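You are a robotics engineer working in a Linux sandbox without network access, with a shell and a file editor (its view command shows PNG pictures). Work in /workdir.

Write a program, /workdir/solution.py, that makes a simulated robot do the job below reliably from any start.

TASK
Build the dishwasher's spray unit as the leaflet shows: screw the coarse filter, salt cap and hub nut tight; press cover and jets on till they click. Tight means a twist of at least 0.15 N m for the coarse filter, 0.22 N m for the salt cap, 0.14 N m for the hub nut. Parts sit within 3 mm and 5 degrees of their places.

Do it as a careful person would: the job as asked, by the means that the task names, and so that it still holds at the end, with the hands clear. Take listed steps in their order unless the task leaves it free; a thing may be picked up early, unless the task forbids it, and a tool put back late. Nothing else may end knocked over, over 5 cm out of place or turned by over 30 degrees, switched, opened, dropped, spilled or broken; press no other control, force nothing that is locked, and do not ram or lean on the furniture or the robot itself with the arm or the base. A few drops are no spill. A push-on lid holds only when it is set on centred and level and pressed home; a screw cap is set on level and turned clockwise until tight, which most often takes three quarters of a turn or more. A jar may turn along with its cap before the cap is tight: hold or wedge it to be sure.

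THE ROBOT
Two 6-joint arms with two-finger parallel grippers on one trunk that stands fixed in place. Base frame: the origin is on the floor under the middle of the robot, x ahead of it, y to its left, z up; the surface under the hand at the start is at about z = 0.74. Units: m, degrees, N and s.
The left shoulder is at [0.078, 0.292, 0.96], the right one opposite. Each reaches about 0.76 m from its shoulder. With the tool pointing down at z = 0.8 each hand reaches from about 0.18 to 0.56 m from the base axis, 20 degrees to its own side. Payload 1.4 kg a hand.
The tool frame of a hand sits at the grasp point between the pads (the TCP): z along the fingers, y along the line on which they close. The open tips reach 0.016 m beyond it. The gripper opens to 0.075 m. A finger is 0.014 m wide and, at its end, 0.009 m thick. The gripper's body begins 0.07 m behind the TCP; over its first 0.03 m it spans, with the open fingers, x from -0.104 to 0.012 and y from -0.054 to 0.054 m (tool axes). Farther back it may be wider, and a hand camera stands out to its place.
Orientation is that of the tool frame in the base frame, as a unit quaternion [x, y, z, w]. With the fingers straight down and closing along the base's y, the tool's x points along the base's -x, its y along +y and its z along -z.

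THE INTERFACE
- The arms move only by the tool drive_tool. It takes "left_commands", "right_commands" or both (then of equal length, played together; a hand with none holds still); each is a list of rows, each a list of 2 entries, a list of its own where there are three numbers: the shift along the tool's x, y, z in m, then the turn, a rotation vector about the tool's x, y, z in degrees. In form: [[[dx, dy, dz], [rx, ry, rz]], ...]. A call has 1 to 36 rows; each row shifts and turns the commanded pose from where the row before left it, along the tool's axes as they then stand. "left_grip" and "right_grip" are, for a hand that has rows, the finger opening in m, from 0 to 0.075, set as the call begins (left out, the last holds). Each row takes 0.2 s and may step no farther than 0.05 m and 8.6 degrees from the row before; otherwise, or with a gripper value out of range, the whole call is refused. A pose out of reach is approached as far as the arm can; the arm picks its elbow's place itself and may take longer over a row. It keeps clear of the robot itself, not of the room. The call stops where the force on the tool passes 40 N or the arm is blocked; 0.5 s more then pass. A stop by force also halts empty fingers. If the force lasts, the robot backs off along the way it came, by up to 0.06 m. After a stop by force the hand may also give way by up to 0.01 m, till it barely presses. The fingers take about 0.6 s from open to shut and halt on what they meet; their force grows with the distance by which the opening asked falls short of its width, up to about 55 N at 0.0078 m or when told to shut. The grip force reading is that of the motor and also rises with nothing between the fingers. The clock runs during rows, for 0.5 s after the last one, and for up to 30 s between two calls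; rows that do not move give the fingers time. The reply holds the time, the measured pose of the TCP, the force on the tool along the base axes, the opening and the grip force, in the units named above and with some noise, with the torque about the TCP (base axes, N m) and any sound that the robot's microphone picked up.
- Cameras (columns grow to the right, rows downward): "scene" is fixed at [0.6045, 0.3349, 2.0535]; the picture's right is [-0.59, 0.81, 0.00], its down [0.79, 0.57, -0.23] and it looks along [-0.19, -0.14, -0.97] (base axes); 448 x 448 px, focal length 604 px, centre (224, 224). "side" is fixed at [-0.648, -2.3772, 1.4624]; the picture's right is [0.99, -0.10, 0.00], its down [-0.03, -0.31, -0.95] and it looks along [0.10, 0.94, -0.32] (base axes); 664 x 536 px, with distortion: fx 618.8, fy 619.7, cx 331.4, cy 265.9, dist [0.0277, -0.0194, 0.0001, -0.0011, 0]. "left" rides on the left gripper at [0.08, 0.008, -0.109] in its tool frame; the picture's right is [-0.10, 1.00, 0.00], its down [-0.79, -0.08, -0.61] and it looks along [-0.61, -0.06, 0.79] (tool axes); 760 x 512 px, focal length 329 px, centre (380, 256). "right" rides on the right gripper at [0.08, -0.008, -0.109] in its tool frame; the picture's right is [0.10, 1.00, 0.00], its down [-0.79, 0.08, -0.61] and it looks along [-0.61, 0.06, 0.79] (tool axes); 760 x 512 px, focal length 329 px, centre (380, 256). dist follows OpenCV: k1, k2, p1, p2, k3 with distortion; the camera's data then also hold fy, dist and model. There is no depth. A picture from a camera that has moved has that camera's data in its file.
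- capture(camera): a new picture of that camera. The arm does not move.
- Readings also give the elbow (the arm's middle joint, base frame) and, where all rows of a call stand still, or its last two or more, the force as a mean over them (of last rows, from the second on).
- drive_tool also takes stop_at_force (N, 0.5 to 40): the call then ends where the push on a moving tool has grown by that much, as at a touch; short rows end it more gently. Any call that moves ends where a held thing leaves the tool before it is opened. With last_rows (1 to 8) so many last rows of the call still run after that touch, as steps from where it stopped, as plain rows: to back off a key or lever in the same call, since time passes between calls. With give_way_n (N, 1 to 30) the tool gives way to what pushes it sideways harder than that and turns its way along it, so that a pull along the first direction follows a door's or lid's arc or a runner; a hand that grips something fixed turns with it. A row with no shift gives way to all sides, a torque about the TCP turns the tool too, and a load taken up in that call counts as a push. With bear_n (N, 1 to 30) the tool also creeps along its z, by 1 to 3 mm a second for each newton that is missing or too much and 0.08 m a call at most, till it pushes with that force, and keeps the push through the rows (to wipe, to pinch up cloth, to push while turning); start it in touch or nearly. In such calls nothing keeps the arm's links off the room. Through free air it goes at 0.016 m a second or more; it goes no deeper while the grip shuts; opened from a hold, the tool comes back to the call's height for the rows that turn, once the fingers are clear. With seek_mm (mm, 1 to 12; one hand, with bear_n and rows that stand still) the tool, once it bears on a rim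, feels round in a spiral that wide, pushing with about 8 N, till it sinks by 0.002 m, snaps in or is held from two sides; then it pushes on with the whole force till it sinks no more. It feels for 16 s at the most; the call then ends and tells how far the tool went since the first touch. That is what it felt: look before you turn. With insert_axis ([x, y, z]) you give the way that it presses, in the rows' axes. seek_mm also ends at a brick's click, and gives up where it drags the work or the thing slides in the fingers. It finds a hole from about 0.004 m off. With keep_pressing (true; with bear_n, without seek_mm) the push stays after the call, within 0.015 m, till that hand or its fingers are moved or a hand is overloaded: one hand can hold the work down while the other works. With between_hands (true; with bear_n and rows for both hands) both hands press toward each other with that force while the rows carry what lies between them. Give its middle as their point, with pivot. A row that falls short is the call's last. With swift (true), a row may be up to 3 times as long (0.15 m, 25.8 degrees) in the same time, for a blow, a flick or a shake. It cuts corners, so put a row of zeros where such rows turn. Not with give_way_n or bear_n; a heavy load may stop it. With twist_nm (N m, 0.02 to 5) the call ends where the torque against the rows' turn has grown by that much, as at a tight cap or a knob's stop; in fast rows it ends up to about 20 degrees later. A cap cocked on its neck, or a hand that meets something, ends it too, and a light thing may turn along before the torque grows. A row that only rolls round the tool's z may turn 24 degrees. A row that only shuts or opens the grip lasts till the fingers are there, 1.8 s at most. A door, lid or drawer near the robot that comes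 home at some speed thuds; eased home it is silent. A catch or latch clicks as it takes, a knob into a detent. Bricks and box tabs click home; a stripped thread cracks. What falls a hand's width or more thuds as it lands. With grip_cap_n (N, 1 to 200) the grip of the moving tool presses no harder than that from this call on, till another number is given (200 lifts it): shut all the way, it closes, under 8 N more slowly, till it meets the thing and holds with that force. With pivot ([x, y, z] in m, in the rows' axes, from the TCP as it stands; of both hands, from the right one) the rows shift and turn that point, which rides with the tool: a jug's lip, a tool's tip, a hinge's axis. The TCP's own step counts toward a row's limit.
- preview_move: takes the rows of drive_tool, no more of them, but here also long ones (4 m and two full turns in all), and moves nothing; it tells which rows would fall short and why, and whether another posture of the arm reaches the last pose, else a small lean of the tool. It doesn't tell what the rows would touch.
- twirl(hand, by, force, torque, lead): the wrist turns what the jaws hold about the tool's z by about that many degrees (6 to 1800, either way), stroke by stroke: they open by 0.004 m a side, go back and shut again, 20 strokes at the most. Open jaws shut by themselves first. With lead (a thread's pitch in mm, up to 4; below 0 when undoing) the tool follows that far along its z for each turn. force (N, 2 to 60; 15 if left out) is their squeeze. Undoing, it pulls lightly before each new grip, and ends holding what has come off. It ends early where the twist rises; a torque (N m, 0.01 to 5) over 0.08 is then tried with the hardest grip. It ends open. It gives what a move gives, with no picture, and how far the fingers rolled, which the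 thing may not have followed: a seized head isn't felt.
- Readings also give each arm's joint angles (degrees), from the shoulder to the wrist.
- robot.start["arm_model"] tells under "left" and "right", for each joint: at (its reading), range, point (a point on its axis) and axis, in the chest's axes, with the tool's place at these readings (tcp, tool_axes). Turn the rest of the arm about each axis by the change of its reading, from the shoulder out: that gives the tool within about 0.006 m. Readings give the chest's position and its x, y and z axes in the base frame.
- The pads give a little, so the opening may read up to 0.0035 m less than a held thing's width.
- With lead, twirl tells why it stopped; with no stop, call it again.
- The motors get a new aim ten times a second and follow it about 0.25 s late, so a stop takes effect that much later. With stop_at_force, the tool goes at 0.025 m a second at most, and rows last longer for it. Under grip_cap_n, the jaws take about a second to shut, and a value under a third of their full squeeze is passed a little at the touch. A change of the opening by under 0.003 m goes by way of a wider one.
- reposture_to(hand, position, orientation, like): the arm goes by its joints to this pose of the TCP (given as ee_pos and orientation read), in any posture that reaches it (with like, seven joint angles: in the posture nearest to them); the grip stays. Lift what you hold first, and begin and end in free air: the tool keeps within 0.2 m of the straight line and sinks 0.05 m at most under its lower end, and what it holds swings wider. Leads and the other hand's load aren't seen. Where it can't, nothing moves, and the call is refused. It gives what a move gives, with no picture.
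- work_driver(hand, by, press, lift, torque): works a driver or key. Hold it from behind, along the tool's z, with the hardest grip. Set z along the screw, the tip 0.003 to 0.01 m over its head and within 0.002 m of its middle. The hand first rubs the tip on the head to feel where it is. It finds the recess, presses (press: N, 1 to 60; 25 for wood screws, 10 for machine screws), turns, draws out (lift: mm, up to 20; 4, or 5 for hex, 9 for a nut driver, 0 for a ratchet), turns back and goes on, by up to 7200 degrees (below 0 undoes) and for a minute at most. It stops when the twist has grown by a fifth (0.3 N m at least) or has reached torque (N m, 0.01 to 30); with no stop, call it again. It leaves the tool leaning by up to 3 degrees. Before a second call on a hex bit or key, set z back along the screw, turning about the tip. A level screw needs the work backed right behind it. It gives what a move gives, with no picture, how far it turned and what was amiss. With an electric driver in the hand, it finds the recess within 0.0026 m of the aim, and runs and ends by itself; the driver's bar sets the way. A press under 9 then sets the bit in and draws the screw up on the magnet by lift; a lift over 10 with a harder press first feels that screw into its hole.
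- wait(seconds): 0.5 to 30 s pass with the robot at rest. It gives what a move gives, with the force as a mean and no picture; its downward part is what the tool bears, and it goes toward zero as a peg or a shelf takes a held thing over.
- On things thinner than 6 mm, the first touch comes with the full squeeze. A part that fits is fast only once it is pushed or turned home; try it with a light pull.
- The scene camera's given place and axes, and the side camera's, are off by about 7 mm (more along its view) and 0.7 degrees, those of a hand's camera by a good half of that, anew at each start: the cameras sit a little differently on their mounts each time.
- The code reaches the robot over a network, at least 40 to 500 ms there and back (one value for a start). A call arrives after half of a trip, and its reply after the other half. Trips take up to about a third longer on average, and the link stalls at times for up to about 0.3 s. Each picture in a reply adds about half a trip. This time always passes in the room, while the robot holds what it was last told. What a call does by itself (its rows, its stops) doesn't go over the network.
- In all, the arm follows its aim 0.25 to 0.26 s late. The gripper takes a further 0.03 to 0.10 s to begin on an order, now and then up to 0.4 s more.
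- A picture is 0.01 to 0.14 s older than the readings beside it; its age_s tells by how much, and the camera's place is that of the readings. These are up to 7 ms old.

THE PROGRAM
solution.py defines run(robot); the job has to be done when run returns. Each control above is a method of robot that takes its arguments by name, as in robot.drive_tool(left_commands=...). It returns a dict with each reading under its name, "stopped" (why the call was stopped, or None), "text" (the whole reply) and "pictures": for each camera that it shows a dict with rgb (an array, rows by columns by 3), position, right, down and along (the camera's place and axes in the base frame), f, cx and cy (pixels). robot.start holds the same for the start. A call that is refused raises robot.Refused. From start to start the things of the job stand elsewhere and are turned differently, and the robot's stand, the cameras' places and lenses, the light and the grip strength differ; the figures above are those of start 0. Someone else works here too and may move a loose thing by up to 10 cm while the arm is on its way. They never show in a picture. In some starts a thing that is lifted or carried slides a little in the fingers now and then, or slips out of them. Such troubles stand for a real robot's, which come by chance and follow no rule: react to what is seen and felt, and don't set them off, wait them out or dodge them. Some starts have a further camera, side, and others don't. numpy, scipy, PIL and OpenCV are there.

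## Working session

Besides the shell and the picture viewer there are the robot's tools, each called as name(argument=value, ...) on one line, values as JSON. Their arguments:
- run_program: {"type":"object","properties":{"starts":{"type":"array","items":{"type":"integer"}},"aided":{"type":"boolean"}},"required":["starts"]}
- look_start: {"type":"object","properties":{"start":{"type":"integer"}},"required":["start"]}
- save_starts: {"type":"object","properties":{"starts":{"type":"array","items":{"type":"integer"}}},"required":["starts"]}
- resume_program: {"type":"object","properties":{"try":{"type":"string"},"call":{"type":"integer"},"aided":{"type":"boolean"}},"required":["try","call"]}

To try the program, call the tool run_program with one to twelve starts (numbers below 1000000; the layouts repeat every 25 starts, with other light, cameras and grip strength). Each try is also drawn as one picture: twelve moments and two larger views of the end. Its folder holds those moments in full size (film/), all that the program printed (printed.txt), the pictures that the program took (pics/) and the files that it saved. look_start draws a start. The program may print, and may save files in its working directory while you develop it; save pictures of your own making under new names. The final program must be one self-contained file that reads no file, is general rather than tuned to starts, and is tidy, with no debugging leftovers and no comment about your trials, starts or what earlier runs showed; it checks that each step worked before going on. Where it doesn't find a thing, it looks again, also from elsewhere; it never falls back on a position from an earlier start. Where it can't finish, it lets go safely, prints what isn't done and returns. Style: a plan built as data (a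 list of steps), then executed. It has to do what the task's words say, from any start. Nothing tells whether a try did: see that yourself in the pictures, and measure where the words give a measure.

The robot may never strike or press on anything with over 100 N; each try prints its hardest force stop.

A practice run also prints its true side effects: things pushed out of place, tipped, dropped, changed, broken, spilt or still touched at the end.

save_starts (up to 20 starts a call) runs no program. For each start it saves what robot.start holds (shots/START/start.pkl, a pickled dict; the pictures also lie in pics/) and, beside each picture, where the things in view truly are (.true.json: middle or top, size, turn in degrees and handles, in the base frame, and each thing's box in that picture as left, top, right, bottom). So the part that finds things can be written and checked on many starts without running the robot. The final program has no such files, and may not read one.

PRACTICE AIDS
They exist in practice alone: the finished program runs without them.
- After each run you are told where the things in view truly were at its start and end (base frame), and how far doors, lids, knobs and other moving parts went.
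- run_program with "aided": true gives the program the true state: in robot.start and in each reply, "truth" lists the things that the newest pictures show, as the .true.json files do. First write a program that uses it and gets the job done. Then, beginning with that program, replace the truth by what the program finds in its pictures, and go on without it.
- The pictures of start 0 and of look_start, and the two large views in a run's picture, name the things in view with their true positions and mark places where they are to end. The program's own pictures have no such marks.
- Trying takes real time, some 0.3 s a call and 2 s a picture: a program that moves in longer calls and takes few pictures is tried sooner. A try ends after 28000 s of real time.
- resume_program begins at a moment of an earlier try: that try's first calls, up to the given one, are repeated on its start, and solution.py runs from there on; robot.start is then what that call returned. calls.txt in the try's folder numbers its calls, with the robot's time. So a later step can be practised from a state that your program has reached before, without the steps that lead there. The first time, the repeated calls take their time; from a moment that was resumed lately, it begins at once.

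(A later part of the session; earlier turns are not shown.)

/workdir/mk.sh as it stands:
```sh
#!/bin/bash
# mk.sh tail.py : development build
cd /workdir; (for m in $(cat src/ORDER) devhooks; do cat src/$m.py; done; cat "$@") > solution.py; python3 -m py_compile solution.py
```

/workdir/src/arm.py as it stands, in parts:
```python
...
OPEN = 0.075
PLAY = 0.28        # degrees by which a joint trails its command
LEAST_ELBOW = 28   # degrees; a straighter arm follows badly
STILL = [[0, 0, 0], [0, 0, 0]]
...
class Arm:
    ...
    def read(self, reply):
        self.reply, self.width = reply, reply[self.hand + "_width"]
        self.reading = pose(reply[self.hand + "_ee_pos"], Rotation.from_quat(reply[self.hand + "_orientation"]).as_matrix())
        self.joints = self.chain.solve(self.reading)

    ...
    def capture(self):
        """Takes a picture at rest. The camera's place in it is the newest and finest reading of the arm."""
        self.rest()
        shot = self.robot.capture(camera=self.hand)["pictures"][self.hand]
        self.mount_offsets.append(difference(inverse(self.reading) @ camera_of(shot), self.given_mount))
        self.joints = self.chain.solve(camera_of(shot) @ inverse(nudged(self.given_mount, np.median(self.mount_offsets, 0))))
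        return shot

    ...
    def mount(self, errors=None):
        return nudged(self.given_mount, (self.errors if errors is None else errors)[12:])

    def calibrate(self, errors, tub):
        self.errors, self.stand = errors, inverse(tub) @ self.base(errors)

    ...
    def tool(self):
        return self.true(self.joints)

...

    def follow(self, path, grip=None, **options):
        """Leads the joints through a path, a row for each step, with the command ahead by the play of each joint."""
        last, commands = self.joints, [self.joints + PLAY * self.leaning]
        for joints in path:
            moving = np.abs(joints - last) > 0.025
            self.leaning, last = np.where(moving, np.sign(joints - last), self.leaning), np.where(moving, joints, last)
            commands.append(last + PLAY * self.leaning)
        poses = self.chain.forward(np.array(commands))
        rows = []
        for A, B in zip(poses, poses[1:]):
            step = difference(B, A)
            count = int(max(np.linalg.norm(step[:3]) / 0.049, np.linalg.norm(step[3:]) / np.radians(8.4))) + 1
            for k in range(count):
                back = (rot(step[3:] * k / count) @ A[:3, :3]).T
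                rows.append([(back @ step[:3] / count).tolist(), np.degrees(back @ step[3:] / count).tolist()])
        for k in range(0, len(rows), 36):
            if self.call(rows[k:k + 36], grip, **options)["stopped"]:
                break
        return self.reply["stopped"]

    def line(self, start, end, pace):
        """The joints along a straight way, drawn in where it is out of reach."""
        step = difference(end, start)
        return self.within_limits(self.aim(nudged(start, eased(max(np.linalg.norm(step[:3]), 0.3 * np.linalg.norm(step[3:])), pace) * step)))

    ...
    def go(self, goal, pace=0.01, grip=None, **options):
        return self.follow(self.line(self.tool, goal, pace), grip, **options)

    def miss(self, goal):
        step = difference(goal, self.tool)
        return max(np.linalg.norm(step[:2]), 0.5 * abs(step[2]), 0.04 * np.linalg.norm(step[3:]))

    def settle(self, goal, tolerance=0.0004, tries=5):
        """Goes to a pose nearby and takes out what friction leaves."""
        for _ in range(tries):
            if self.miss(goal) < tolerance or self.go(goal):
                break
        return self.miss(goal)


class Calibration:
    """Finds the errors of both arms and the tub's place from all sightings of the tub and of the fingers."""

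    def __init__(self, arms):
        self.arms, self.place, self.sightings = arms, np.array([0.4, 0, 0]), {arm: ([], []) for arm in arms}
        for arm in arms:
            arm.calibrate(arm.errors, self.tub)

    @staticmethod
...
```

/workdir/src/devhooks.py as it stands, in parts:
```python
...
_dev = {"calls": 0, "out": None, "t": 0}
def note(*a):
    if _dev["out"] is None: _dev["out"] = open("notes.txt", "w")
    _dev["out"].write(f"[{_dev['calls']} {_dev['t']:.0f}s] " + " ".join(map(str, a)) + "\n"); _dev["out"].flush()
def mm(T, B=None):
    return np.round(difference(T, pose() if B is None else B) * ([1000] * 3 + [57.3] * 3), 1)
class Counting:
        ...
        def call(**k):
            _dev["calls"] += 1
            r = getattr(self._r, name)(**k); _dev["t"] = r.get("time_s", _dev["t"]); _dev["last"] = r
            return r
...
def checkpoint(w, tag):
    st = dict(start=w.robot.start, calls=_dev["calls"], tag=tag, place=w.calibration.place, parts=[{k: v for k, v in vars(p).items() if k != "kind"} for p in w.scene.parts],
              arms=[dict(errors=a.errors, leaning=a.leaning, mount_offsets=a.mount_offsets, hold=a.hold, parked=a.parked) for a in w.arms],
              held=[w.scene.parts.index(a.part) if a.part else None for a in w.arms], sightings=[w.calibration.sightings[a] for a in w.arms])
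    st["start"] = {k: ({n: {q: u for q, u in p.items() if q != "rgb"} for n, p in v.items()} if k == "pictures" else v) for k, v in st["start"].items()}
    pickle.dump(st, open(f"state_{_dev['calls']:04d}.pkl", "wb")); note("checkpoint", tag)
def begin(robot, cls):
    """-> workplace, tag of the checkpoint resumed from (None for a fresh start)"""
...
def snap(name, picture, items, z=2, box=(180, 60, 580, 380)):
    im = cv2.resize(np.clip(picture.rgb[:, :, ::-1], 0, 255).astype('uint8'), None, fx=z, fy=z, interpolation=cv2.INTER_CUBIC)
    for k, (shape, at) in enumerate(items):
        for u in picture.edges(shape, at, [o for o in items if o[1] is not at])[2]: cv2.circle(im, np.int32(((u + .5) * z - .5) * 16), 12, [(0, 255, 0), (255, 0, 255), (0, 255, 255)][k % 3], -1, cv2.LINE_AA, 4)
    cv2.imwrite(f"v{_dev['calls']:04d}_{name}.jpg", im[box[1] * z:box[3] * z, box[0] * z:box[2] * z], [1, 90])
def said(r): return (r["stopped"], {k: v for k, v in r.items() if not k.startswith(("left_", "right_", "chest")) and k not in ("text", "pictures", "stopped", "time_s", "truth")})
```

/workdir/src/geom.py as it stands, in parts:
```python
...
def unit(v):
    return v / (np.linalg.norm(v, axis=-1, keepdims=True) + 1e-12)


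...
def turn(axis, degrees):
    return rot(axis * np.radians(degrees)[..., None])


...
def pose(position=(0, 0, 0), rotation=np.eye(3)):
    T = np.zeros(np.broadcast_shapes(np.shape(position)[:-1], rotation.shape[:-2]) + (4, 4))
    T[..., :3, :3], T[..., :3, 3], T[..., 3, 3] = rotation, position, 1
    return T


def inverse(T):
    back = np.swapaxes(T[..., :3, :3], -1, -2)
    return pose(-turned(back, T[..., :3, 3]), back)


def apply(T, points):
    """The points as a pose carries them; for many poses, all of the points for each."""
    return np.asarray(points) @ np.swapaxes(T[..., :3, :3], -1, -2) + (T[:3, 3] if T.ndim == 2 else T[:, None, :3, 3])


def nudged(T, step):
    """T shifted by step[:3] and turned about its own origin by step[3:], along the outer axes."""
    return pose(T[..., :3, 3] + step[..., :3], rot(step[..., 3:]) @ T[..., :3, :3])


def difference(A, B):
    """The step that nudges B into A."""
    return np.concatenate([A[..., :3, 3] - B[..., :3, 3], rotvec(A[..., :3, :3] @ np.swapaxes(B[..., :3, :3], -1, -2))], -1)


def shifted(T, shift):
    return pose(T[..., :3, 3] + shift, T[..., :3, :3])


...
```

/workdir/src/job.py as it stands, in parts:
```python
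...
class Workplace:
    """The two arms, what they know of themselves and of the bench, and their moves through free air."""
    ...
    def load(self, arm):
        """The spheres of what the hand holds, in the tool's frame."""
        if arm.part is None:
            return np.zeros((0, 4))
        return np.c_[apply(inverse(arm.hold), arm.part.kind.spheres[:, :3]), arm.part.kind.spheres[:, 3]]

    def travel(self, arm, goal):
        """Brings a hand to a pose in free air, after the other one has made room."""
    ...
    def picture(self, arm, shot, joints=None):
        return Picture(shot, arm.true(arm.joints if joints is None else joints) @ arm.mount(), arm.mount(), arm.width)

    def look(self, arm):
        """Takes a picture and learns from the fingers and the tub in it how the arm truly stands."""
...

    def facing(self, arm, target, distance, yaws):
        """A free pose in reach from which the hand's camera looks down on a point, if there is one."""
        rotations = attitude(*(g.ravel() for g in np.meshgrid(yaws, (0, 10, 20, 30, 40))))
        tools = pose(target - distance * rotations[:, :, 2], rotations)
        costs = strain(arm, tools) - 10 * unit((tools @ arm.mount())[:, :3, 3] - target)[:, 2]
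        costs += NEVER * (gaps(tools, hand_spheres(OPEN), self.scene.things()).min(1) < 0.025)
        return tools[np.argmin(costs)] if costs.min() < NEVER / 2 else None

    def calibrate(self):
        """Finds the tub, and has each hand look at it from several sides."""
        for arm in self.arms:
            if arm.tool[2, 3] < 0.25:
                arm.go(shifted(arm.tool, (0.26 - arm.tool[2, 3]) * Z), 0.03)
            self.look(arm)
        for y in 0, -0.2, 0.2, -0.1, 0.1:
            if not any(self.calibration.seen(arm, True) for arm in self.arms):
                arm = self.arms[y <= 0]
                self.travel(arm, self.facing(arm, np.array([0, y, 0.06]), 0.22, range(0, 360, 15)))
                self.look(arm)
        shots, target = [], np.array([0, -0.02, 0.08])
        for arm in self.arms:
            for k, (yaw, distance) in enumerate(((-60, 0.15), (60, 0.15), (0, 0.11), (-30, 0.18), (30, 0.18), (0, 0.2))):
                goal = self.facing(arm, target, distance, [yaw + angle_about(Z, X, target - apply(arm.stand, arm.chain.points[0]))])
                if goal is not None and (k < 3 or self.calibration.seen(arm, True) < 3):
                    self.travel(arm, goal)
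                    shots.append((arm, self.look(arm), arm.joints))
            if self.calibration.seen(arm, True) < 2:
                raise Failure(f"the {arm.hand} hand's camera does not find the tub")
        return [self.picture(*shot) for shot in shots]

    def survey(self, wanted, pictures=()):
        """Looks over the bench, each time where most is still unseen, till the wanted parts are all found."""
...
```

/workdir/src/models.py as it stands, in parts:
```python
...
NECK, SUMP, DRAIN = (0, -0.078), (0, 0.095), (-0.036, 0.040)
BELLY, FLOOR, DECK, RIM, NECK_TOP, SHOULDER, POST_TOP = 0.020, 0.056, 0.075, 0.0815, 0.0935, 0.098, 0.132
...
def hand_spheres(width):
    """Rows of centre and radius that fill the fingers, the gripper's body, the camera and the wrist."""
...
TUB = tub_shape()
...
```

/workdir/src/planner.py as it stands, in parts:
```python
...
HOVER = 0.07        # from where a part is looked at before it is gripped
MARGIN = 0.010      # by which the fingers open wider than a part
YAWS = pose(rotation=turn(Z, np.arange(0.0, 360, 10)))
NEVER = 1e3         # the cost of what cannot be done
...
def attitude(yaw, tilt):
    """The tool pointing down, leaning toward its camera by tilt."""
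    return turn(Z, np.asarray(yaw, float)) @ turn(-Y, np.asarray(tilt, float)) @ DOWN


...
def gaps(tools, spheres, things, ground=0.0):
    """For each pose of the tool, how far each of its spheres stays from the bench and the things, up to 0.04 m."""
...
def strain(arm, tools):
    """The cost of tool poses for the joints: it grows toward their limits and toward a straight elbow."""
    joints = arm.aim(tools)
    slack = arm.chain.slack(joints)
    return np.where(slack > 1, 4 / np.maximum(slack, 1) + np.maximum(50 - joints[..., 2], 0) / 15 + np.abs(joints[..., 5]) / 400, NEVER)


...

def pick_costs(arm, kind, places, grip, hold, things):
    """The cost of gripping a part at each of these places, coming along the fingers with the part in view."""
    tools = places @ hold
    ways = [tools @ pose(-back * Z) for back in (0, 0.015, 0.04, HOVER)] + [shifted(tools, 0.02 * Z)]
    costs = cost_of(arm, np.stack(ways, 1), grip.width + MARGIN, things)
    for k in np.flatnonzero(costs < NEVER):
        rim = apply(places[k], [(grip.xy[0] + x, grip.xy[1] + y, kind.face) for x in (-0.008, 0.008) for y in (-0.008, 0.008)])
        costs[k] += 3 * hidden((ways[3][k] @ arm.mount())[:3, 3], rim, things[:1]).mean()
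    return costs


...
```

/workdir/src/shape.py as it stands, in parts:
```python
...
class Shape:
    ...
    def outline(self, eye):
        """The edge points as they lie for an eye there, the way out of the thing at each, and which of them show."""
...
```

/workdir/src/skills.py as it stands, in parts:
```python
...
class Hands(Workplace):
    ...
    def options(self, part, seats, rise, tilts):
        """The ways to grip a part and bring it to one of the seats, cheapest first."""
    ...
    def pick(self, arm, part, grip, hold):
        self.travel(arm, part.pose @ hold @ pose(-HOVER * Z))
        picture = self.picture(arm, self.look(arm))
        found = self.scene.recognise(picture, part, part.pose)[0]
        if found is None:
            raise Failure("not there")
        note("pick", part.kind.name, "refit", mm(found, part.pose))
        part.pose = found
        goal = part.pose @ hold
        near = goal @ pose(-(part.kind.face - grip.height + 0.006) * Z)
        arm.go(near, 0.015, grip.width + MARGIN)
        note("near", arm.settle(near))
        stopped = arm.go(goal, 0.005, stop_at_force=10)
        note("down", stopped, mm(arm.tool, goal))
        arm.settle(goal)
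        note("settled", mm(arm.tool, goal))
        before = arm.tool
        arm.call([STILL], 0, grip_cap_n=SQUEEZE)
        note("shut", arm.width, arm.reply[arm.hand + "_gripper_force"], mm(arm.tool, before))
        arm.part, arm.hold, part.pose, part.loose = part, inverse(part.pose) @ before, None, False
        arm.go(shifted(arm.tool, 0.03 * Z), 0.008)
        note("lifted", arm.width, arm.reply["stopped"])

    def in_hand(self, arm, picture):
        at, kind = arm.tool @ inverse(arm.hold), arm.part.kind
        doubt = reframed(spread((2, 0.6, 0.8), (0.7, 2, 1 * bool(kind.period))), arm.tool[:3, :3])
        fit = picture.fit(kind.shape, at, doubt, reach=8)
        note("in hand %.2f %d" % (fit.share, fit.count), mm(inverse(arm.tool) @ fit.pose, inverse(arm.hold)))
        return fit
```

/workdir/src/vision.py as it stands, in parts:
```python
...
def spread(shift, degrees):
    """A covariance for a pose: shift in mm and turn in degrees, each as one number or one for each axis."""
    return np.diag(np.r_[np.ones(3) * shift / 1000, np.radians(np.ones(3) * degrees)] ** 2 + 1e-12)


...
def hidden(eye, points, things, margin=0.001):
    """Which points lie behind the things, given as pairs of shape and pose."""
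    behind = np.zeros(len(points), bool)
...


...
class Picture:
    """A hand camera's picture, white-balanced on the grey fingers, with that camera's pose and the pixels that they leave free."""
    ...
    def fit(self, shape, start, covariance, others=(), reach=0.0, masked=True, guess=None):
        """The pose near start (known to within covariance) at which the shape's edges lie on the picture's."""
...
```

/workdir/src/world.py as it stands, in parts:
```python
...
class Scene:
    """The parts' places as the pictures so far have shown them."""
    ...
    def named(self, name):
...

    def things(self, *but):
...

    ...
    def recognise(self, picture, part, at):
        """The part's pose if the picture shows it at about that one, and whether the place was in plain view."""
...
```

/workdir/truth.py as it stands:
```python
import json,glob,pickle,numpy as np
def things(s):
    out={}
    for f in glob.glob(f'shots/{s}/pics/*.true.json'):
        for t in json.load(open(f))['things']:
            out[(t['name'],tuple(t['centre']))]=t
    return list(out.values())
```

```bash
cd /workdir && python3 - <<'EOF'
import re
s=open('src/arm.py').read()
s=s.replace("PLAY = 0.28        # degrees by which a joint trails its command","PLAY = np.array([0.13, 0.25, 0.17, 0.22, 0.22, 0.2])   # degrees by which each joint trails its command")
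s=s.replace("def follow(self, path, grip=None, **options):","def follow(self, path, grip=None, play=PLAY, **options):")
s=s.replace("[self.joints + PLAY * self.leaning]","[self.joints + play * self.leaning]").replace("commands.append(last + PLAY * self.leaning)","commands.append(last + play * self.leaning)")
a=s.index("    def settle("); b=s.index("class Calibration")
s=s[:a]+'''    def settle(self, goal, tolerance=0.0004, tries=9):
        """Takes out what friction has left of a move, in ever smaller steps."""
        for _ in range(tries):
            if self.miss(goal) < tolerance:
                break
            gain = 1 if self.miss(goal) > 0.002 else np.array([0.7, 0.7, 0.45, 0.3, 0.3, 0.3])
            if self.follow(self.line(self.tool, nudged(self.tool, gain * difference(goal, self.tool)), 0.005), play=PLAY / 2):
                break
        return self.miss(goal)


'''+s[b:]
open('src/arm.py','w').write(s)
s=open('src/skills.py').read()
s=s.replace('''        note("near", arm.settle(near))
        stopped = arm.go(goal, 0.005, stop_at_force=10)
        note("down", stopped, mm(arm.tool, goal))
        arm.settle(goal)
        note("settled", mm(arm.tool, goal))
''','''        note("near", arm.settle(near, 0.001))
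        stopped = arm.go(goal, 0.005, stop_at_force=10)
        note("down", stopped, mm(arm.tool, goal))
        arm.settle(goal, 0.0006)
        note("settled", mm(arm.tool, goal))
''')
s=s.replace('''        arm.part, arm.hold, part.pose, part.loose = part, inverse(part.pose) @ before, None, False
''','''        off = apply(inverse(arm.tool), apply(part.pose, (*grip.xy, grip.height)))[1]
        arm.part, arm.hold, part.pose, part.loose = part, inverse(part.pose) @ arm.tool @ pose(off * Y), None, False
''')
open('src/skills.py','w').write(s)
s=open('src/devhooks.py').read()
s=s[:s.index("def said(")]+'''def said(r):
    return [l[:150] for l in r["text"].splitlines() if not l.startswith(("left", "right", "chest", "time_s", "head pan"))]
'''
open('src/devhooks.py','w').write(s)
EOF
cat > exp6.py <<'EOF'
STEPS=[('drain valve',DRAIN,FLOOR,None),('pump cover',DRAIN,0.063,None),('mesh plate',(0,0.05),RIM,(-90,)),('fine filter',SUMP,0.078,None),('coarse filter',SUMP,0.095,None),
       ('salt seal',NECK,NECK_TOP,None),('salt cap',NECK,NECK_TOP,None),('bearing washer',(0,0),POST_TOP,None)]
def run(robot):
    w,tag=begin(robot,Hands)
    if tag is None:
        w.survey(w.scene.parts,w.calibrate()); checkpoint(w,'surveyed')
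    for name,xy,rim,yaws in STEPS[:4]:
        part=w.scene.named(name)[0]
        if not part.loose: continue
        seats=pose((*xy,rim-0.008))@(YAWS if yaws is None else pose(rotation=turn(Z,np.array(yaws,float))))
        cost,arm,grip,hold,place,seat=w.options(part,seats,0.06,(0,))[0]
        note('=====',name,cost,arm.hand,mm(seat)); part.pose=place
        if cost>500: return
        w.pick(arm,part,grip,hold)
        at=lambda z:pose((*xy,z),seat[:3,:3])@arm.hold
        foot=lambda:mm(arm.tool@inverse(arm.hold),pose((*xy,0),seat[:3,:3]))
        w.travel(arm,at((POST_TOP if name=='mesh plate' else rim)+0.008))
        pic=w.picture(arm,w.look(arm)); fit=w.in_hand(arm,pic); snap('hover',pic,[(part.kind.shape,fit.pose),(TUB,pose())],1,(0,0,760,430))
        arm.hold=inverse(fit.pose)@arm.tool
        if name=='mesh plate':
            arm.settle(at(POST_TOP+0.004),0.001); arm.go(at(rim+0.003),0.005,stop_at_force=8); note(said(arm.reply),foot())
        note(arm.settle(at(rim+0.002)),foot())
        for F in (8,)+((15,25,35) if name=='pump cover' else (12,)):
            arm.go(shifted(arm.tool,-0.07*Z),0.004,stop_at_force=F); note(F,said(arm.reply),foot(),arm.width,arm.reply[arm.hand+'_wrist_force'])
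        arm.call([STILL],grip.width+MARGIN); note(said(arm.reply),foot())
        there=arm.tool@inverse(arm.hold); arm.part=None
        arm.go(shifted(arm.tool,0.05*Z),0.01)
        pic=w.picture(arm,w.look(arm)); fit=pic.fit(part.kind.shape,there,spread(2,1),[(TUB,pose())],reach=5); snap('done',pic,[(part.kind.shape,fit.pose),(TUB,pose())],1,(0,0,760,430)); note(fit.share,mm(fit.pose))
        part.pose=fit.pose; checkpoint(w,name)
EOF
./mk.sh exp6.py; echo /workdir/runs/013_start2/state_0035.pkl > tmp/resume.txt
cat > mont.py <<'EOF'
import sys,glob,cv2,numpy as np
fs=sorted(glob.glob(f'/workdir/runs/{sys.argv[1]}/v*{sys.argv[3] if len(sys.argv)>3 else ""}*.jpg')); c=int(sys.argv[2]) if len(sys.argv)>2 else 2
if len(sys.argv)>4: fs=eval('fs[%s]'%sys.argv[4])
ims=[cv2.putText(cv2.imread(f),f.split('/')[-1][:-4],(4,16),0,.55,(0,255,255),1) for f in fs]
h=max(i.shape[0] for i in ims); w=max(i.shape[1] for i in ims); ims=[cv2.copyMakeBorder(i,0,h-i.shape[0],0,w-i.shape[1],0) for i in ims]
while len(ims)%c: ims.append(ims[0]*0)
cv2.imwrite('/workdir/tmp/a.png',np.vstack([np.hstack(ims[i:i+c]) for i in range(0,len(ims),c)]))
EOF
```

```text
(no output)
```

resume_program(try="013_start2", call=35)

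```text
start 2: the program crashed; ended at 164 s after 42 calls; force stops 0; side effects: none; picture: runs/017_start2/film.png
truly, at the start (base frame, m): drain valve middle [0.325, -0.035, 0.751], turned 83.0 degrees; mesh plate middle [0.348, 0.451, 0.749], turned -80.0 degrees; fine filter middle [0.469, 0.171, 0.773], turned -165.0 degrees; salt seal middle [0.415, -0.057, 0.756], turned -106.0 degrees; bearing washer middle [0.394, -0.128, 0.757], turned -106.0 degrees; spray arm middle [0.525, 0.412, 0.749], turned 79.0 degrees; pump cover middle [0.319, 0.061, 0.748], turned 5.0 degrees; coarse filter middle [0.532, -0.132, 0.768], turned 3.0 degrees; salt cap middle [0.533, -0.016, 0.75], turned 79.0 degrees; hub nut middle [0.315, -0.161, 0.749], turned 168.0 degrees; orange jet middle [0.521, 0.075, 0.748], turned -19.0 degrees; white jet middle [0.417, -0.182, 0.746], turned -5.0 degrees; white jet middle [0.242, -0.15, 0.746], turned 67.0 degrees; crumb catcher middle [0.26, -0.225, 0.765], turned -90.0 degrees; trap body middle [0.368, -0.275, 0.779], turned 80.0 degrees; washer rest middle [0.406, -0.087, 0.747], turned -106.0 degrees
truly, at the end (base frame, m): mesh plate middle [0.348, 0.451, 0.749], turned -80.0 degrees; fine filter middle [0.469, 0.171, 0.773], turned -165.0 degrees; salt seal middle [0.415, -0.057, 0.756], turned -106.0 degrees; bearing washer middle [0.394, -0.128, 0.757], turned -106.0 degrees; spray arm middle [0.525, 0.412, 0.749], turned 79.0 degrees; coarse filter middle [0.532, -0.132, 0.768], turned 3.0 degrees; salt cap middle [0.533, -0.016, 0.75], turned 79.0 degrees; hub nut middle [0.315, -0.161, 0.749], turned 168.0 degrees; orange jet middle [0.521, 0.075, 0.748], turned -19.0 degrees; white jet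 middle [0.417, -0.182, 0.746], turned -5.0 degrees; white jet middle [0.242, -0.15, 0.746], turned 67.0 degrees; washer rest middle [0.406, -0.087, 0.747], turned -106.0 degrees; trap bottom middle [0.26, -0.315, 0.768], turned -78.0 degrees; trap body middle [0.368, -0.275, 0.779], turned 80.0 degrees; crumb catcher middle [0.26, -0.225, 0.765], turned -90.0 degrees; cone washer middle [0.485, -0.375, 0.752], turned -90.0 degrees
Traceback (most recent call last):
  File "solution.py", line 1311, in run
    w.pick(arm,part,grip,hold)
    ~~~~~~^^^^^^^^^^^^^^^^^^^^
  File "solution.py", line 1230, in pick
    raise Failure("not there")
<run_path>.Failure: not there
```

```bash
cd /workdir && cut -c1-330 runs/017_start2/notes.txt | sed 's/the force on the tool changed by as much as was asked[^]]*/F/'; python3 mont.py 017_start2 2
```

```text
[36 92s] ===== drain valve 2.249818337902193 left [-36.  40.  48.   0.   0.  70.]
[44 108s] look left tub 1.00 12 [-0.  -1.1 -0.3 -0.1 -0.  -0. ]
[44 108s] pick drain valve refit [-2.1 -1.4 -0.  -0.  -0.   0. ]
[46 112s] near 0.0005796857393975586
[47 113s] down None [-1.4  1.1 -1.2  0.2  0.3 -0.3]
[53 119s] settled [ 0.1 -0.   0.7 -0.1  0.   0.2]
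[54 120s] shut 0.0165 30.9 [-1.3  0.4 -0.1  0.   0.1 -0.1]
[55 122s] lifted 0.0165 None
[59 133s] look left tub 0.94 184 [-1.1 -0.   1.1 -0.5  0.2 -0.1]
[59 133s] in hand 1.00 34 [-0.1  0.   0.1 -0.2 -0.7  0. ]
[66 141s] 0.00017943706483574307 [-0.2  0.1 57.9 -0.1  0.2 -0.2]
[67 143s] 8 ["stopped in row 8 (left hand): F] [-0.4  0.8 50.5  0.   0.3 -0.2] 0.0162 [0.4, 0.1, -1.2]
[68 146s] 12 ["stopped in row 11 (left hand): F] [ 0.2  0.6 43.1 -0.   0.2 -0.2] 0.0162 [-0.7, 0.3, -0.1]
[69 147s] [] [ 0.3  0.5 43.1 -0.   0.2 -0.2]
[72 151s] look left tub 0.85 173 [-0.2  0.3  0.5 -0.1 -0.1  0.1]
[72 151s] 1.0 [-36.6  39.6  42.8   0.3   0.2  69.9]
[72 151s] checkpoint drain valve
[72 151s] ===== pump cover 8.436740508801293 left [-36.  40.  55.   0.   0.  60.]
[77 164s] look left tub 0.91 134 [ 0.2 -1.4  1.2  0.5  0.  -0.1]
```

View /workdir/tmp/a.png

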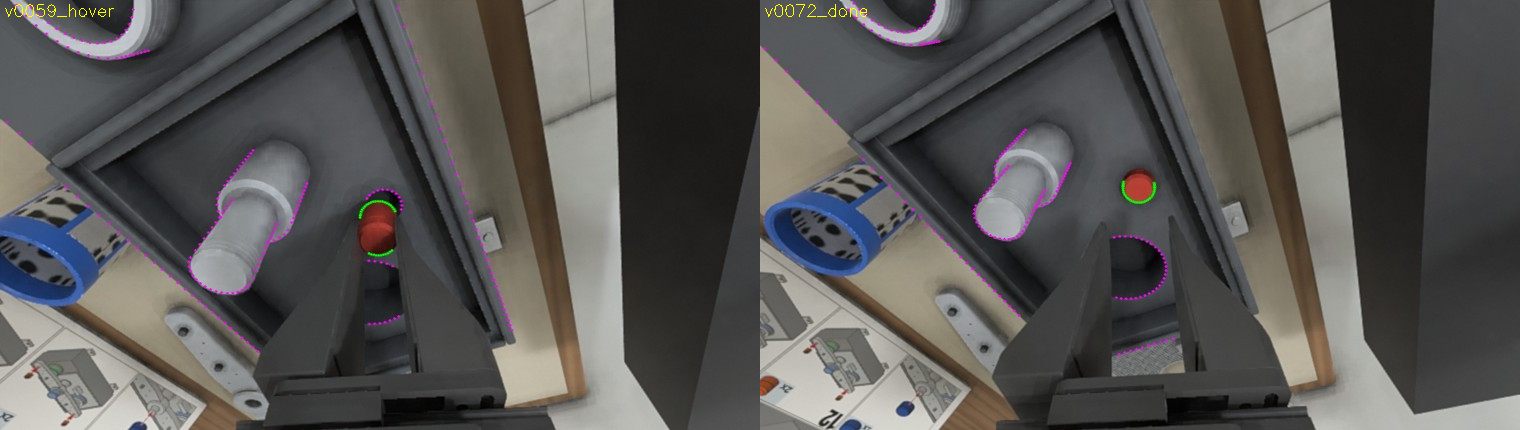

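```bash
cd /workdir && ls runs/017_start2/pics | tail -3; cp $(ls runs/017_start2/pics/*.png | tail -1) tmp/a.png
```

```text
089_left.png
095_left.json
095_left.png
```

View /workdir/tmp/a.png

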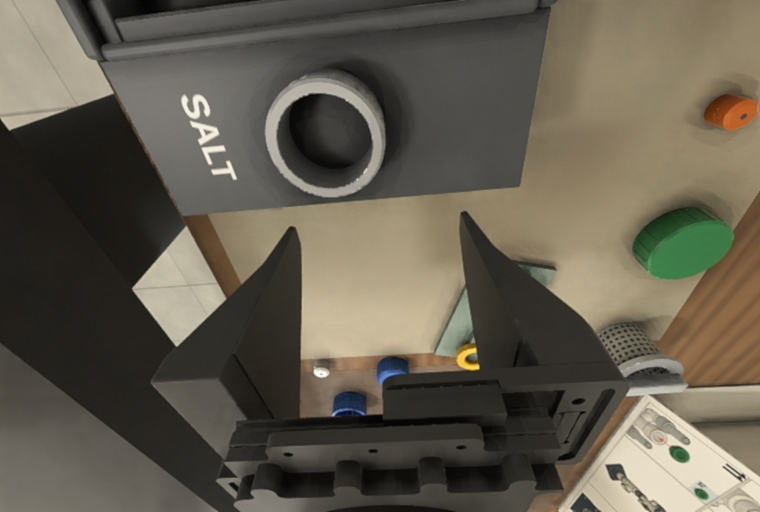

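```bash
cd /workdir && python3 - <<'EOF'
s=open('src/job.py').read()
a=s.index("    def facing("); b=s.index("    def calibrate(")
s=s[:a]+'''    def facing(self, arm, target, distance, yaws, part=None):
        """A free pose in reach from which the hand's camera looks down on a point, and on a part there, if there is one."""
        rotations = attitude(*(g.ravel() for g in np.meshgrid(yaws, (0, 10, 20, 30, 40))))
        tools = pose(target - distance * rotations[:, :, 2], rotations)
        costs = strain(arm, tools) - 10 * unit((tools @ arm.mount())[:, :3, 3] - target)[:, 2]
        costs += NEVER * (gaps(tools, hand_spheres(OPEN), self.scene.things()).min(1) < 0.025)
        for k in np.flatnonzero(costs < NEVER / 2) if part else ():
            costs[k] += 30 * screened(tools[k] @ arm.mount(), part.kind, part.pose, self.scene.things(part))
        return tools[np.argmin(costs)] if costs.min() < NEVER / 2 else None

'''+s[b:]
open('src/job.py','w').write(s)
s=open('src/planner.py').read()
s=s.replace('''def pick_costs(''','''def screened(camera, kind, at, things):
    """The share of a part's outline that the things hide from a camera."""
    local, _, seen = kind.shape.outline(apply(inverse(at), camera[:3, 3]))
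    return hidden(camera[:3, 3], apply(at, local[seen][::3]), things).mean()


def pick_costs(''')
s=s.replace('''        rim = apply(places[k], [(grip.xy[0] + x, grip.xy[1] + y, kind.face) for x in (-0.008, 0.008) for y in (-0.008, 0.008)])
        costs[k] += 3 * hidden((ways[3][k] @ arm.mount())[:3, 3], rim, things[:1]).mean()
''','''        costs[k] += 3 * screened(ways[3][k] @ arm.mount(), kind, places[k], things[:1])
''')
open('src/planner.py','w').write(s)
s=open('src/skills.py').read()
s=s.replace('''        self.travel(arm, part.pose @ hold @ pose(-HOVER * Z))
        picture = self.picture(arm, self.look(arm))
''','''        hover = view = part.pose @ hold @ pose(-HOVER * Z)
        if screened(hover @ arm.mount(), part.kind, part.pose, self.scene.things(part)) > 0.25:
            view = self.facing(arm, part.pose[:3, 3], 0.13, range(0, 360, 15), part)
        self.travel(arm, view)
        picture = self.picture(arm, self.look(arm))
''').replace('''        goal = part.pose @ hold
''','''        goal = part.pose @ hold
        if view is not hover:
            self.travel(arm, goal @ pose(-HOVER * Z))
''')
open('src/skills.py','w').write(s)
EOF
./mk.sh exp6.py; echo /workdir/runs/017_start2/state_0072.pkl > tmp/resume.txt; grep -c . runs/017_start2/calls.txt; tail -2 runs/017_start2/calls.txt
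cat > nt.sh <<'EOF'
#!/bin/bash
sed 's/stopped in row \([0-9]*\) ([a-z]* hand): the force on the tool changed by as much as was asked[^]"]*/F\1/g' /workdir/runs/$1/notes.txt | cut -c1-${2:-260}
EOF
chmod +x nt.sh
```

```text
77
76 164.0 s wait
77 164.2 s capture
```

resume_program(try="017_start2", call=72)

```text
start 2: the program crashed; ended at 238 s after 50 calls; force stops 0; side effects: none; picture: runs/018_start2/film.png
truly, at the start (base frame, m): drain valve middle [0.325, -0.035, 0.751], turned 83.0 degrees; mesh plate middle [0.348, 0.451, 0.749], turned -80.0 degrees; fine filter middle [0.469, 0.171, 0.773], turned -165.0 degrees; salt seal middle [0.415, -0.057, 0.756], turned -106.0 degrees; bearing washer middle [0.394, -0.128, 0.757], turned -106.0 degrees; spray arm middle [0.525, 0.412, 0.749], turned 79.0 degrees; pump cover middle [0.319, 0.061, 0.748], turned 5.0 degrees; coarse filter middle [0.532, -0.132, 0.768], turned 3.0 degrees; salt cap middle [0.533, -0.016, 0.75], turned 79.0 degrees; hub nut middle [0.315, -0.161, 0.749], turned 168.0 degrees; orange jet middle [0.521, 0.075, 0.748], turned -19.0 degrees; white jet middle [0.417, -0.182, 0.746], turned -5.0 degrees; white jet middle [0.242, -0.15, 0.746], turned 67.0 degrees; crumb catcher middle [0.26, -0.225, 0.765], turned -90.0 degrees; trap body middle [0.368, -0.275, 0.779], turned 80.0 degrees; washer rest middle [0.406, -0.087, 0.747], turned -106.0 degrees
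truly, at the end (base frame, m): mesh plate middle [0.341, 0.448, 0.749], turned -79.0 degrees; fine filter middle [0.469, 0.171, 0.773], turned -165.0 degrees; salt seal middle [0.415, -0.057, 0.756], turned -106.0 degrees; bearing washer middle [0.394, -0.128, 0.757], turned -106.0 degrees; spray arm middle [0.525, 0.412, 0.749], turned 79.0 degrees; pump cover middle [0.274, 0.225, 0.803], turned 159.0 degrees; coarse filter middle [0.532, -0.132, 0.768], turned 3.0 degrees; salt cap middle [0.533, -0.016, 0.75], turned 79.0 degrees; hub nut middle [0.315, -0.161, 0.749], turned 168.0 degrees; orange jet middle [0.521, 0.075, 0.748], turned -19.0 degrees; white jet middle [0.417, -0.182, 0.746], turned -5.0 degrees; white jet middle [0.242, -0.15, 0.746], turned 67.0 degrees; trap bottom middle [0.26, -0.315, 0.768], turned -78.0 degrees; trap body middle [0.368, -0.275, 0.779], turned 80.0 degrees; crumb catcher middle [0.26, -0.225, 0.765], turned -90.0 degrees; cone washer middle [0.485, -0.375, 0.752], turned -90.0 degrees
Traceback (most recent call last):
  File "solution.py", line 1326, in run
    w.travel(arm,at((POST_TOP if name=='mesh plate' else rim)+0.008))
    ~~~~~~~~^^^^^^^^^^^^^^^^^^^^^^^^^^^^^^^^^^^^^^^^^^^^^^^^^^^^^^^^^
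  File "solution.py", line 1117, in travel
    self.fly(arm, goal)
    ~~~~~~~~^^^^^^^^^^^
  File "solution.py", line 1123, in fly
    raise Failure(f"the {arm.hand} hand was stopped on its way: {arm.reply['stopped']}")
<run_path>.Failure: the left hand was stopped on its way: stopped in row 1 (left hand): the held thing left the tool; the commanded pose is now the measured one
```

```bash
cd /workdir && ./nt.sh 018_start2; python3 mont.py 018_start2 2
```

```text
[73 152s] ===== pump cover 8.436740508801293 left [-36.  40.  55.   0.   0.  60.]
[76 157s] look left tub 0.96 127 [ 0.4 -0.7 -0.7 -0.2 -0.1  0.1]
[76 157s] pick pump cover refit [-2.5  0.5 -0.   0.   0.   0. ]
[79 167s] near 0.0007082984714668287
[80 169s] down None [-1.4  0.2  0.8  0.2  0.2 -0.1]
[81 170s] settled [-0.  -0.2 -0.  -0.2  0.2  0.1]
[82 171s] shut 0.0312 30.6 [-0.5 -0.7  0.3  0.1 -0.1 -0.1]
[83 173s] lifted 0.0311 None
[88 190s] look left tub 0.88 129 [ 0.8 -0.1  0.2 -0.  -0.1  0.1]
[88 190s] in hand 0.65 22 [-1.6  0.1 -0.6  0.  -1.6 -0. ]
[96 198s] 0.0002802972106156838 [-0.3 -0.2 65.  -0.1  0.3  0.2]
[97 201s] 8 ["F9"] [-0.5 -0.3 59.3 -0.5  0.3 -0. ] 0.0311 [-0.4, 0.1, 1.4]
[98 203s] 15 ["F10"] [-0.7 -0.5 57.8 -0.9  0.7  0.2] 0.0311 [-0.5, 1.1, 0.9]
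[99 206s] 25 ['heard: snap', "F13"] [ 0.1 -0.4 55.2 -1.5  0.6 -0.1] 0.0311 [0.8, 0.3, 1.5]
[100 210s] 35 ['heard: pop', "F14"] [-1.6 -1.  53.1 -2.2  1.5 -0.4] 0.0311 [-0.1, 0.2, 3.3]
[101 211s] [] [ 4.6 -1.7 53.5 -2.4  0.3 -0.2]
[104 215s] look left tub 0.96 203 [-0.3  0.1  0.1  0.1  0.  -0. ]
[104 215s] 0.9772727272727273 [-35.8  39.1  55.1  -2.1   1.4  59.8]
[104 215s] checkpoint pump cover
[104 215s] ===== mesh plate 3.139789292315941 left [  0.   50.   73.5   0.    0.  -90. ]
[108 222s] look left tub 0.00 0 [0. 0. 0. 0. 0. 0.]
[108 222s] pick mesh plate refit [-3.6 -1.8  0.   0.   0.  -2. ]
[114 229s] near 0.0006369836521572608
[115 230s] down None [-1.7  0.4  0.4 -0.1  0.1 -0. ]
[119 233s] settled [ 0.3 -0.1 -0.9  0.1  0.2  0.4]
[120 235s] shut 0.0111 33.0 [ 0.1 -0.2 -0.   0.1 -0.1 -0.2]
[121 237s] lifted 0.0 None
```

View /workdir/tmp/a.png

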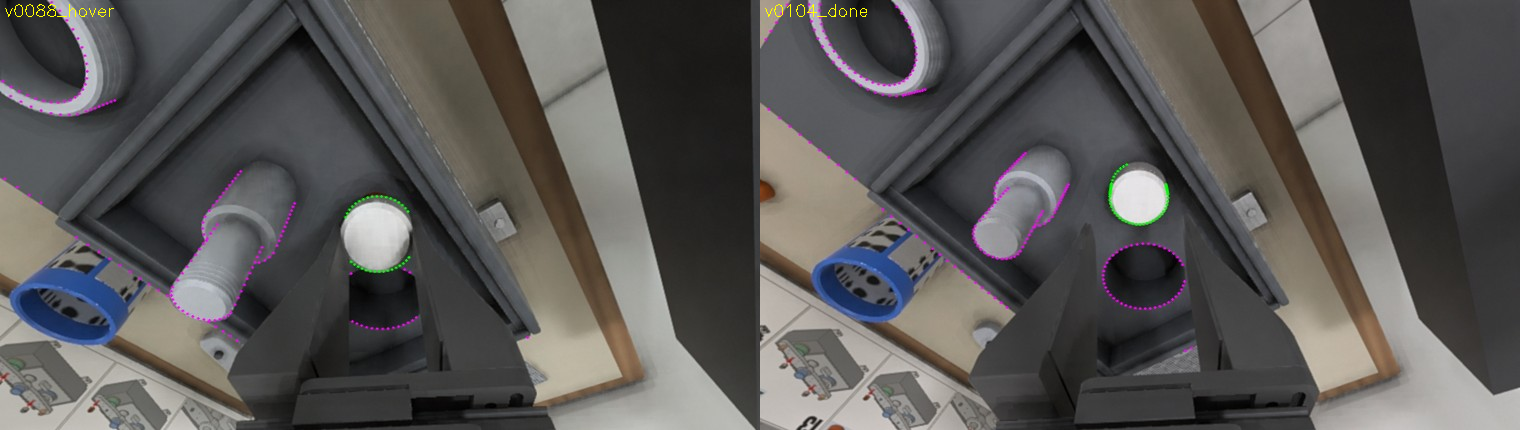

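```bash
cd /workdir && cat > exp8.py <<'EOF'
def run(robot):
    w,tag=begin(robot,Hands); part=w.scene.named('mesh plate')[0]
    cost,arm,grip,hold,place,seat=w.options(part,pose((0,.05,.0735),turn(Z,np.array([-90.]))),0.06,(0,))[0]
    w.travel(arm,part.pose@hold@pose(-HOVER*Z)); pic=w.picture(arm,w.look(arm)); part.pose=w.scene.recognise(pic,part,part.pose)[0]
    snap('hover',pic,[(part.kind.shape,part.pose)],1,(0,0,760,430))
    goal=part.pose@hold; arm.go(shifted(goal,.018*Z),.015,grip.width+MARGIN); arm.settle(shifted(goal,.018*Z),.001); arm.go(goal,.005,stop_at_force=10); arm.settle(goal,.0006)
    snap('down',w.picture(arm,arm.capture()),[(part.kind.shape,part.pose)],2,(190,100,570,315))
    arm.call([STILL],0,grip_cap_n=35); note(arm.width,said(arm.reply))
    h=inverse(arm.tool)@part.pose
    for k in range(4):
        snap('lift',w.picture(arm,arm.capture()),[(part.kind.shape,arm.tool@h)],1,(0,0,760,430))
        arm.go(shifted(arm.tool,.007*Z),.002); note(arm.width,said(arm.reply),arm.reply['left_wrist_force'],arm.reply['left_moment'],mm(arm.tool))
EOF
./mk.sh exp8.py; echo /workdir/runs/018_start2/state_0104.pkl > tmp/resume.txt
```

```text
(no output)
```

resume_program(try="018_start2", call=104)

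```text
start 2: the program crashed; ended at 222 s after 4 calls; force stops 0; side effects: none; picture: runs/019_start2/film.png
truly, at the start (base frame, m): drain valve middle [0.325, -0.035, 0.751], turned 83.0 degrees; mesh plate middle [0.348, 0.451, 0.749], turned -80.0 degrees; fine filter middle [0.469, 0.171, 0.773], turned -165.0 degrees; salt seal middle [0.415, -0.057, 0.756], turned -106.0 degrees; bearing washer middle [0.394, -0.128, 0.757], turned -106.0 degrees; spray arm middle [0.525, 0.412, 0.749], turned 79.0 degrees; pump cover middle [0.319, 0.061, 0.748], turned 5.0 degrees; coarse filter middle [0.532, -0.132, 0.768], turned 3.0 degrees; salt cap middle [0.533, -0.016, 0.75], turned 79.0 degrees; hub nut middle [0.315, -0.161, 0.749], turned 168.0 degrees; orange jet middle [0.521, 0.075, 0.748], turned -19.0 degrees; white jet middle [0.417, -0.182, 0.746], turned -5.0 degrees; white jet middle [0.242, -0.15, 0.746], turned 67.0 degrees; crumb catcher middle [0.26, -0.225, 0.765], turned -90.0 degrees; trap body middle [0.368, -0.275, 0.779], turned 80.0 degrees; washer rest middle [0.406, -0.087, 0.747], turned -106.0 degrees
truly, at the end (base frame, m): mesh plate middle [0.348, 0.451, 0.749], turned -80.0 degrees; fine filter middle [0.469, 0.171, 0.773], turned -165.0 degrees; salt seal middle [0.415, -0.057, 0.756], turned -106.0 degrees; bearing washer middle [0.394, -0.128, 0.757], turned -106.0 degrees; spray arm middle [0.525, 0.412, 0.749], turned 79.0 degrees; pump cover middle [0.274, 0.224, 0.803], turned 160.0 degrees; coarse filter middle [0.532, -0.132, 0.768], turned 3.0 degrees; salt cap middle [0.533, -0.016, 0.75], turned 79.0 degrees; hub nut middle [0.315, -0.161, 0.749], turned 168.0 degrees; orange jet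 middle [0.521, 0.075, 0.748], turned -19.0 degrees; white jet middle [0.417, -0.182, 0.746], turned -5.0 degrees; white jet middle [0.242, -0.15, 0.746], turned 67.0 degrees; trap bottom middle [0.26, -0.315, 0.768], turned -78.0 degrees; trap body middle [0.368, -0.275, 0.779], turned 80.0 degrees; crumb catcher middle [0.26, -0.225, 0.765], turned -90.0 degrees; cone washer middle [0.485, -0.375, 0.752], turned -90.0 degrees
Traceback (most recent call last):
  File "solution.py", line 1314, in run
    snap('hover',pic,[(part.kind.shape,part.pose)],1,(0,0,760,430))
    ~~~~^^^^^^^^^^^^^^^^^^^^^^^^^^^^^^^^^^^^^^^^^^^^^^^^^^^^^^^^^^^
  File "solution.py", line 1306, in snap
    for u in picture.edges(shape, at, [o for o in items if o[1] is not at])[2]: cv2.circle(im, np.int32(((u + .5) * z - .5) * 16), 12, [(0, 255, 0), (255, 0, 255), (0, 255, 255)][k % 3], -1, cv2.LINE_AA, 4)
             ~~~~~~~~~~~~~^^^^^^^^^^^^^^^^^^^^^^^^^^^^^^^^^^^^^^^^^^^^^^^^^
  File "solution.py", line 465, in edges
    eye = apply(inverse(at), self.camera[:3, 3])
                ~~~~~~~^^^^
  File "solution.py", line 51, in inverse
    back = np.swapaxes(T[..., :3, :3], -1, -2)
                       ~^^^^^^^^^^^^^
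TypeError: 'NoneType' object is not subscriptable
```

```bash
cd /workdir && ./nt.sh 019_start2; python3 mont.py 019_start2 2
```

```text
[108 221s] look left tub 0.00 0 [0. 0. 0. 0. 0. 0.]Traceback (most recent call last):
  File "/workdir/mont.py", line 5, in <module>
    h=max(i.shape[0] for i in ims); w=max(i.shape[1] for i in ims); ims=[cv2.copyMakeBorder(i,0,h-i.shape[0],0,w-i.shape[1],0) for i in ims]
ValueError: max() iterable argument is empty
```

View /workdir/tmp/a.png

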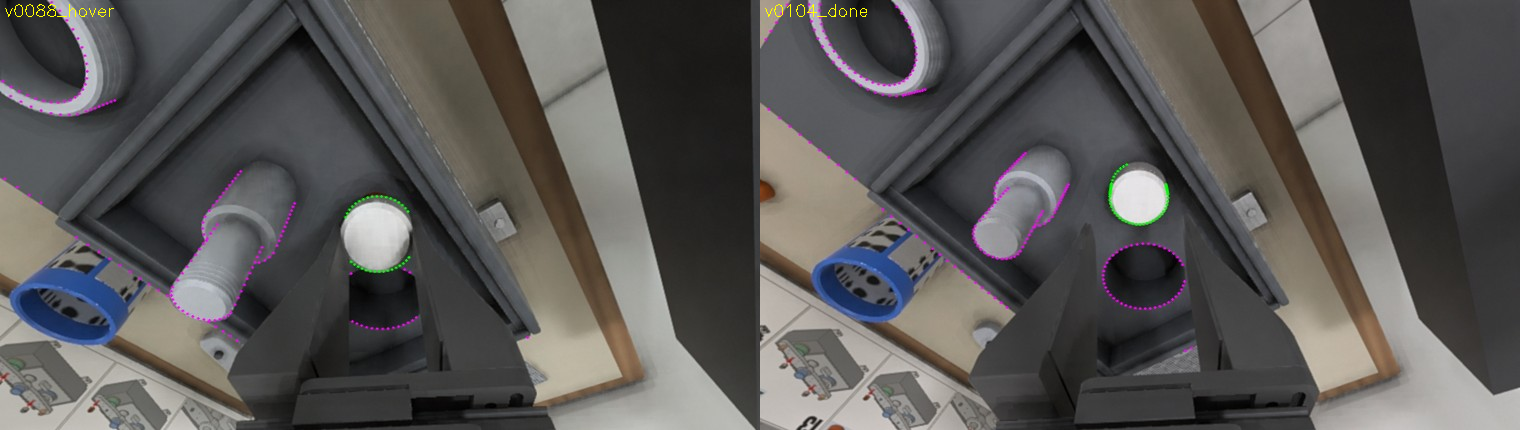

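```bash
cd /workdir && df -h . | tail -1; du -sh runs; cat >> src/devhooks.py <<'EOF'
_look = Workplace.look
def _logged(self, arm, *a, **k):
    shot = _look(self, arm, *a, **k)
    pickle.dump(dict(shot={n: v for n, v in shot.items() if n != "rgb"}, camera=arm.tool @ arm.mount(), mount=arm.mount(), width=arm.width, tub=self.calibration.tub, hand=arm.hand, sum=int(shot["rgb"].sum()),
                     poses=[p.pose for p in self.scene.parts], loose=[p.loose for p in self.scene.parts], held=self.scene.parts.index(arm.part) if arm.part else None, hold=arm.hold), open(f"look_{_dev['calls']:04d}.pkl", "wb"))
    return shot
Workplace.look = _logged
EOF
cat >> dev.py <<'EOF'
_sums={}
def relook(run,call):
    """-> picture, scene, record of a logged look"""
    d=pickle.load(open(f'/workdir/runs/{run}/look_{call:04d}.pkl','rb'))
    if run not in _sums: _sums[run]={int(cv2.imread(f).sum()):f for f in glob.glob(f'/workdir/runs/{run}/pics/*t.png')}
    d['shot']['rgb']=cv2.imread(_sums[run][d['sum']])[:,:,::-1]
    S=Scene(inverse(d['tub']))
    for p,T,l in zip(S.parts,d['poses'],d['loose']): p.pose,p.loose=T,l
    d['tool']=d['camera']@inverse(d['mount'])
    return Picture(d['shot'],d['camera'],d['mount'],d['width']),S,d
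def looks(run): return sorted(int(f[-8:-4]) for f in glob.glob(f'/workdir/runs/{run}/look_*.pkl'))
def mm(T,B=None): return np.round(difference(T,pose() if B is None else B)*([1000]*3+[57.3]*3),1)
EOF
sed -i 's/part.pose=w.scene.recognise(pic,part,part.pose)\[0\]/part.pose=pic.fit(part.kind.shape,part.pose,spread((8,8,0),(0,0,8)),w.scene.things(part),reach=14).pose/' exp8.py; ./mk.sh exp8.py
```

```text
/dev/vda        252G  2.7G   79G   4% /
703M	runs
```

resume_program(try="018_start2", call=104)

```text
start 2: the program ran to its end; ended at 244 s after 23 calls; force stops 0; side effects: sp plate is still touched; picture: runs/020_start2/film.png
truly, at the start (base frame, m): drain valve middle [0.325, -0.035, 0.751], turned 83.0 degrees; mesh plate middle [0.348, 0.451, 0.749], turned -80.0 degrees; fine filter middle [0.469, 0.171, 0.773], turned -165.0 degrees; salt seal middle [0.415, -0.057, 0.756], turned -106.0 degrees; bearing washer middle [0.394, -0.128, 0.757], turned -106.0 degrees; spray arm middle [0.525, 0.412, 0.749], turned 79.0 degrees; pump cover middle [0.319, 0.061, 0.748], turned 5.0 degrees; coarse filter middle [0.532, -0.132, 0.768], turned 3.0 degrees; salt cap middle [0.533, -0.016, 0.75], turned 79.0 degrees; hub nut middle [0.315, -0.161, 0.749], turned 168.0 degrees; orange jet middle [0.521, 0.075, 0.748], turned -19.0 degrees; white jet middle [0.417, -0.182, 0.746], turned -5.0 degrees; white jet middle [0.242, -0.15, 0.746], turned 67.0 degrees; crumb catcher middle [0.26, -0.225, 0.765], turned -90.0 degrees; trap body middle [0.368, -0.275, 0.779], turned 80.0 degrees; washer rest middle [0.406, -0.087, 0.747], turned -106.0 degrees
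truly, at the end (base frame, m): mesh plate middle [0.345, 0.45, 0.775], turned -79.0 degrees; fine filter middle [0.469, 0.171, 0.773], turned -165.0 degrees; salt seal middle [0.415, -0.057, 0.756], turned -106.0 degrees; bearing washer middle [0.394, -0.128, 0.757], turned -106.0 degrees; spray arm middle [0.525, 0.412, 0.749], turned 79.0 degrees; pump cover middle [0.274, 0.224, 0.803], turned 160.0 degrees; coarse filter middle [0.532, -0.132, 0.768], turned 3.0 degrees; salt cap middle [0.533, -0.016, 0.75], turned 79.0 degrees; hub nut middle [0.315, -0.161, 0.749], turned 168.0 degrees; orange jet middle [0.521, 0.075, 0.748], turned -19.0 degrees; white jet middle [0.417, -0.182, 0.746], turned -5.0 degrees; white jet middle [0.242, -0.15, 0.746], turned 67.0 degrees; trap bottom middle [0.26, -0.315, 0.768], turned -78.0 degrees; trap body middle [0.368, -0.275, 0.779], turned 80.0 degrees; crumb catcher middle [0.26, -0.225, 0.765], turned -90.0 degrees; cone washer middle [0.485, -0.375, 0.752], turned -90.0 degrees
```

```bash
cd /workdir && ./nt.sh 020_start2; python3 mont.py 020_start2 2
```

```text
[108 221s] look left tub 0.00 0 [0. 0. 0. 0. 0. 0.]
[115 230s] 0.0113 []
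[118 234s] 0.0113 [] [0.7, 0.5, -1.5] [-0.02, -0.03, 0.03] [   3.1  247.8   27.2  139.1 -113.4   -0. ]
[121 237s] 0.0112 [] [1.1, 0.2, -1.1] [-0.03, -0.01, 0.0] [   2.5  247.3   33.9  139.  -113.5    0. ]
[124 240s] 0.0112 [] [1.0, -0.9, -1.1] [-0.01, -0.02, 0.0] [   2.7  248.2   41.6  139.  -113.5    0. ]
[127 244s] 0.0112 [] [0.5, -0.5, -1.7] [-0.03, 0.01, -0.02] [   2.8  247.9   48.4  139.  -113.5    0. ]
```

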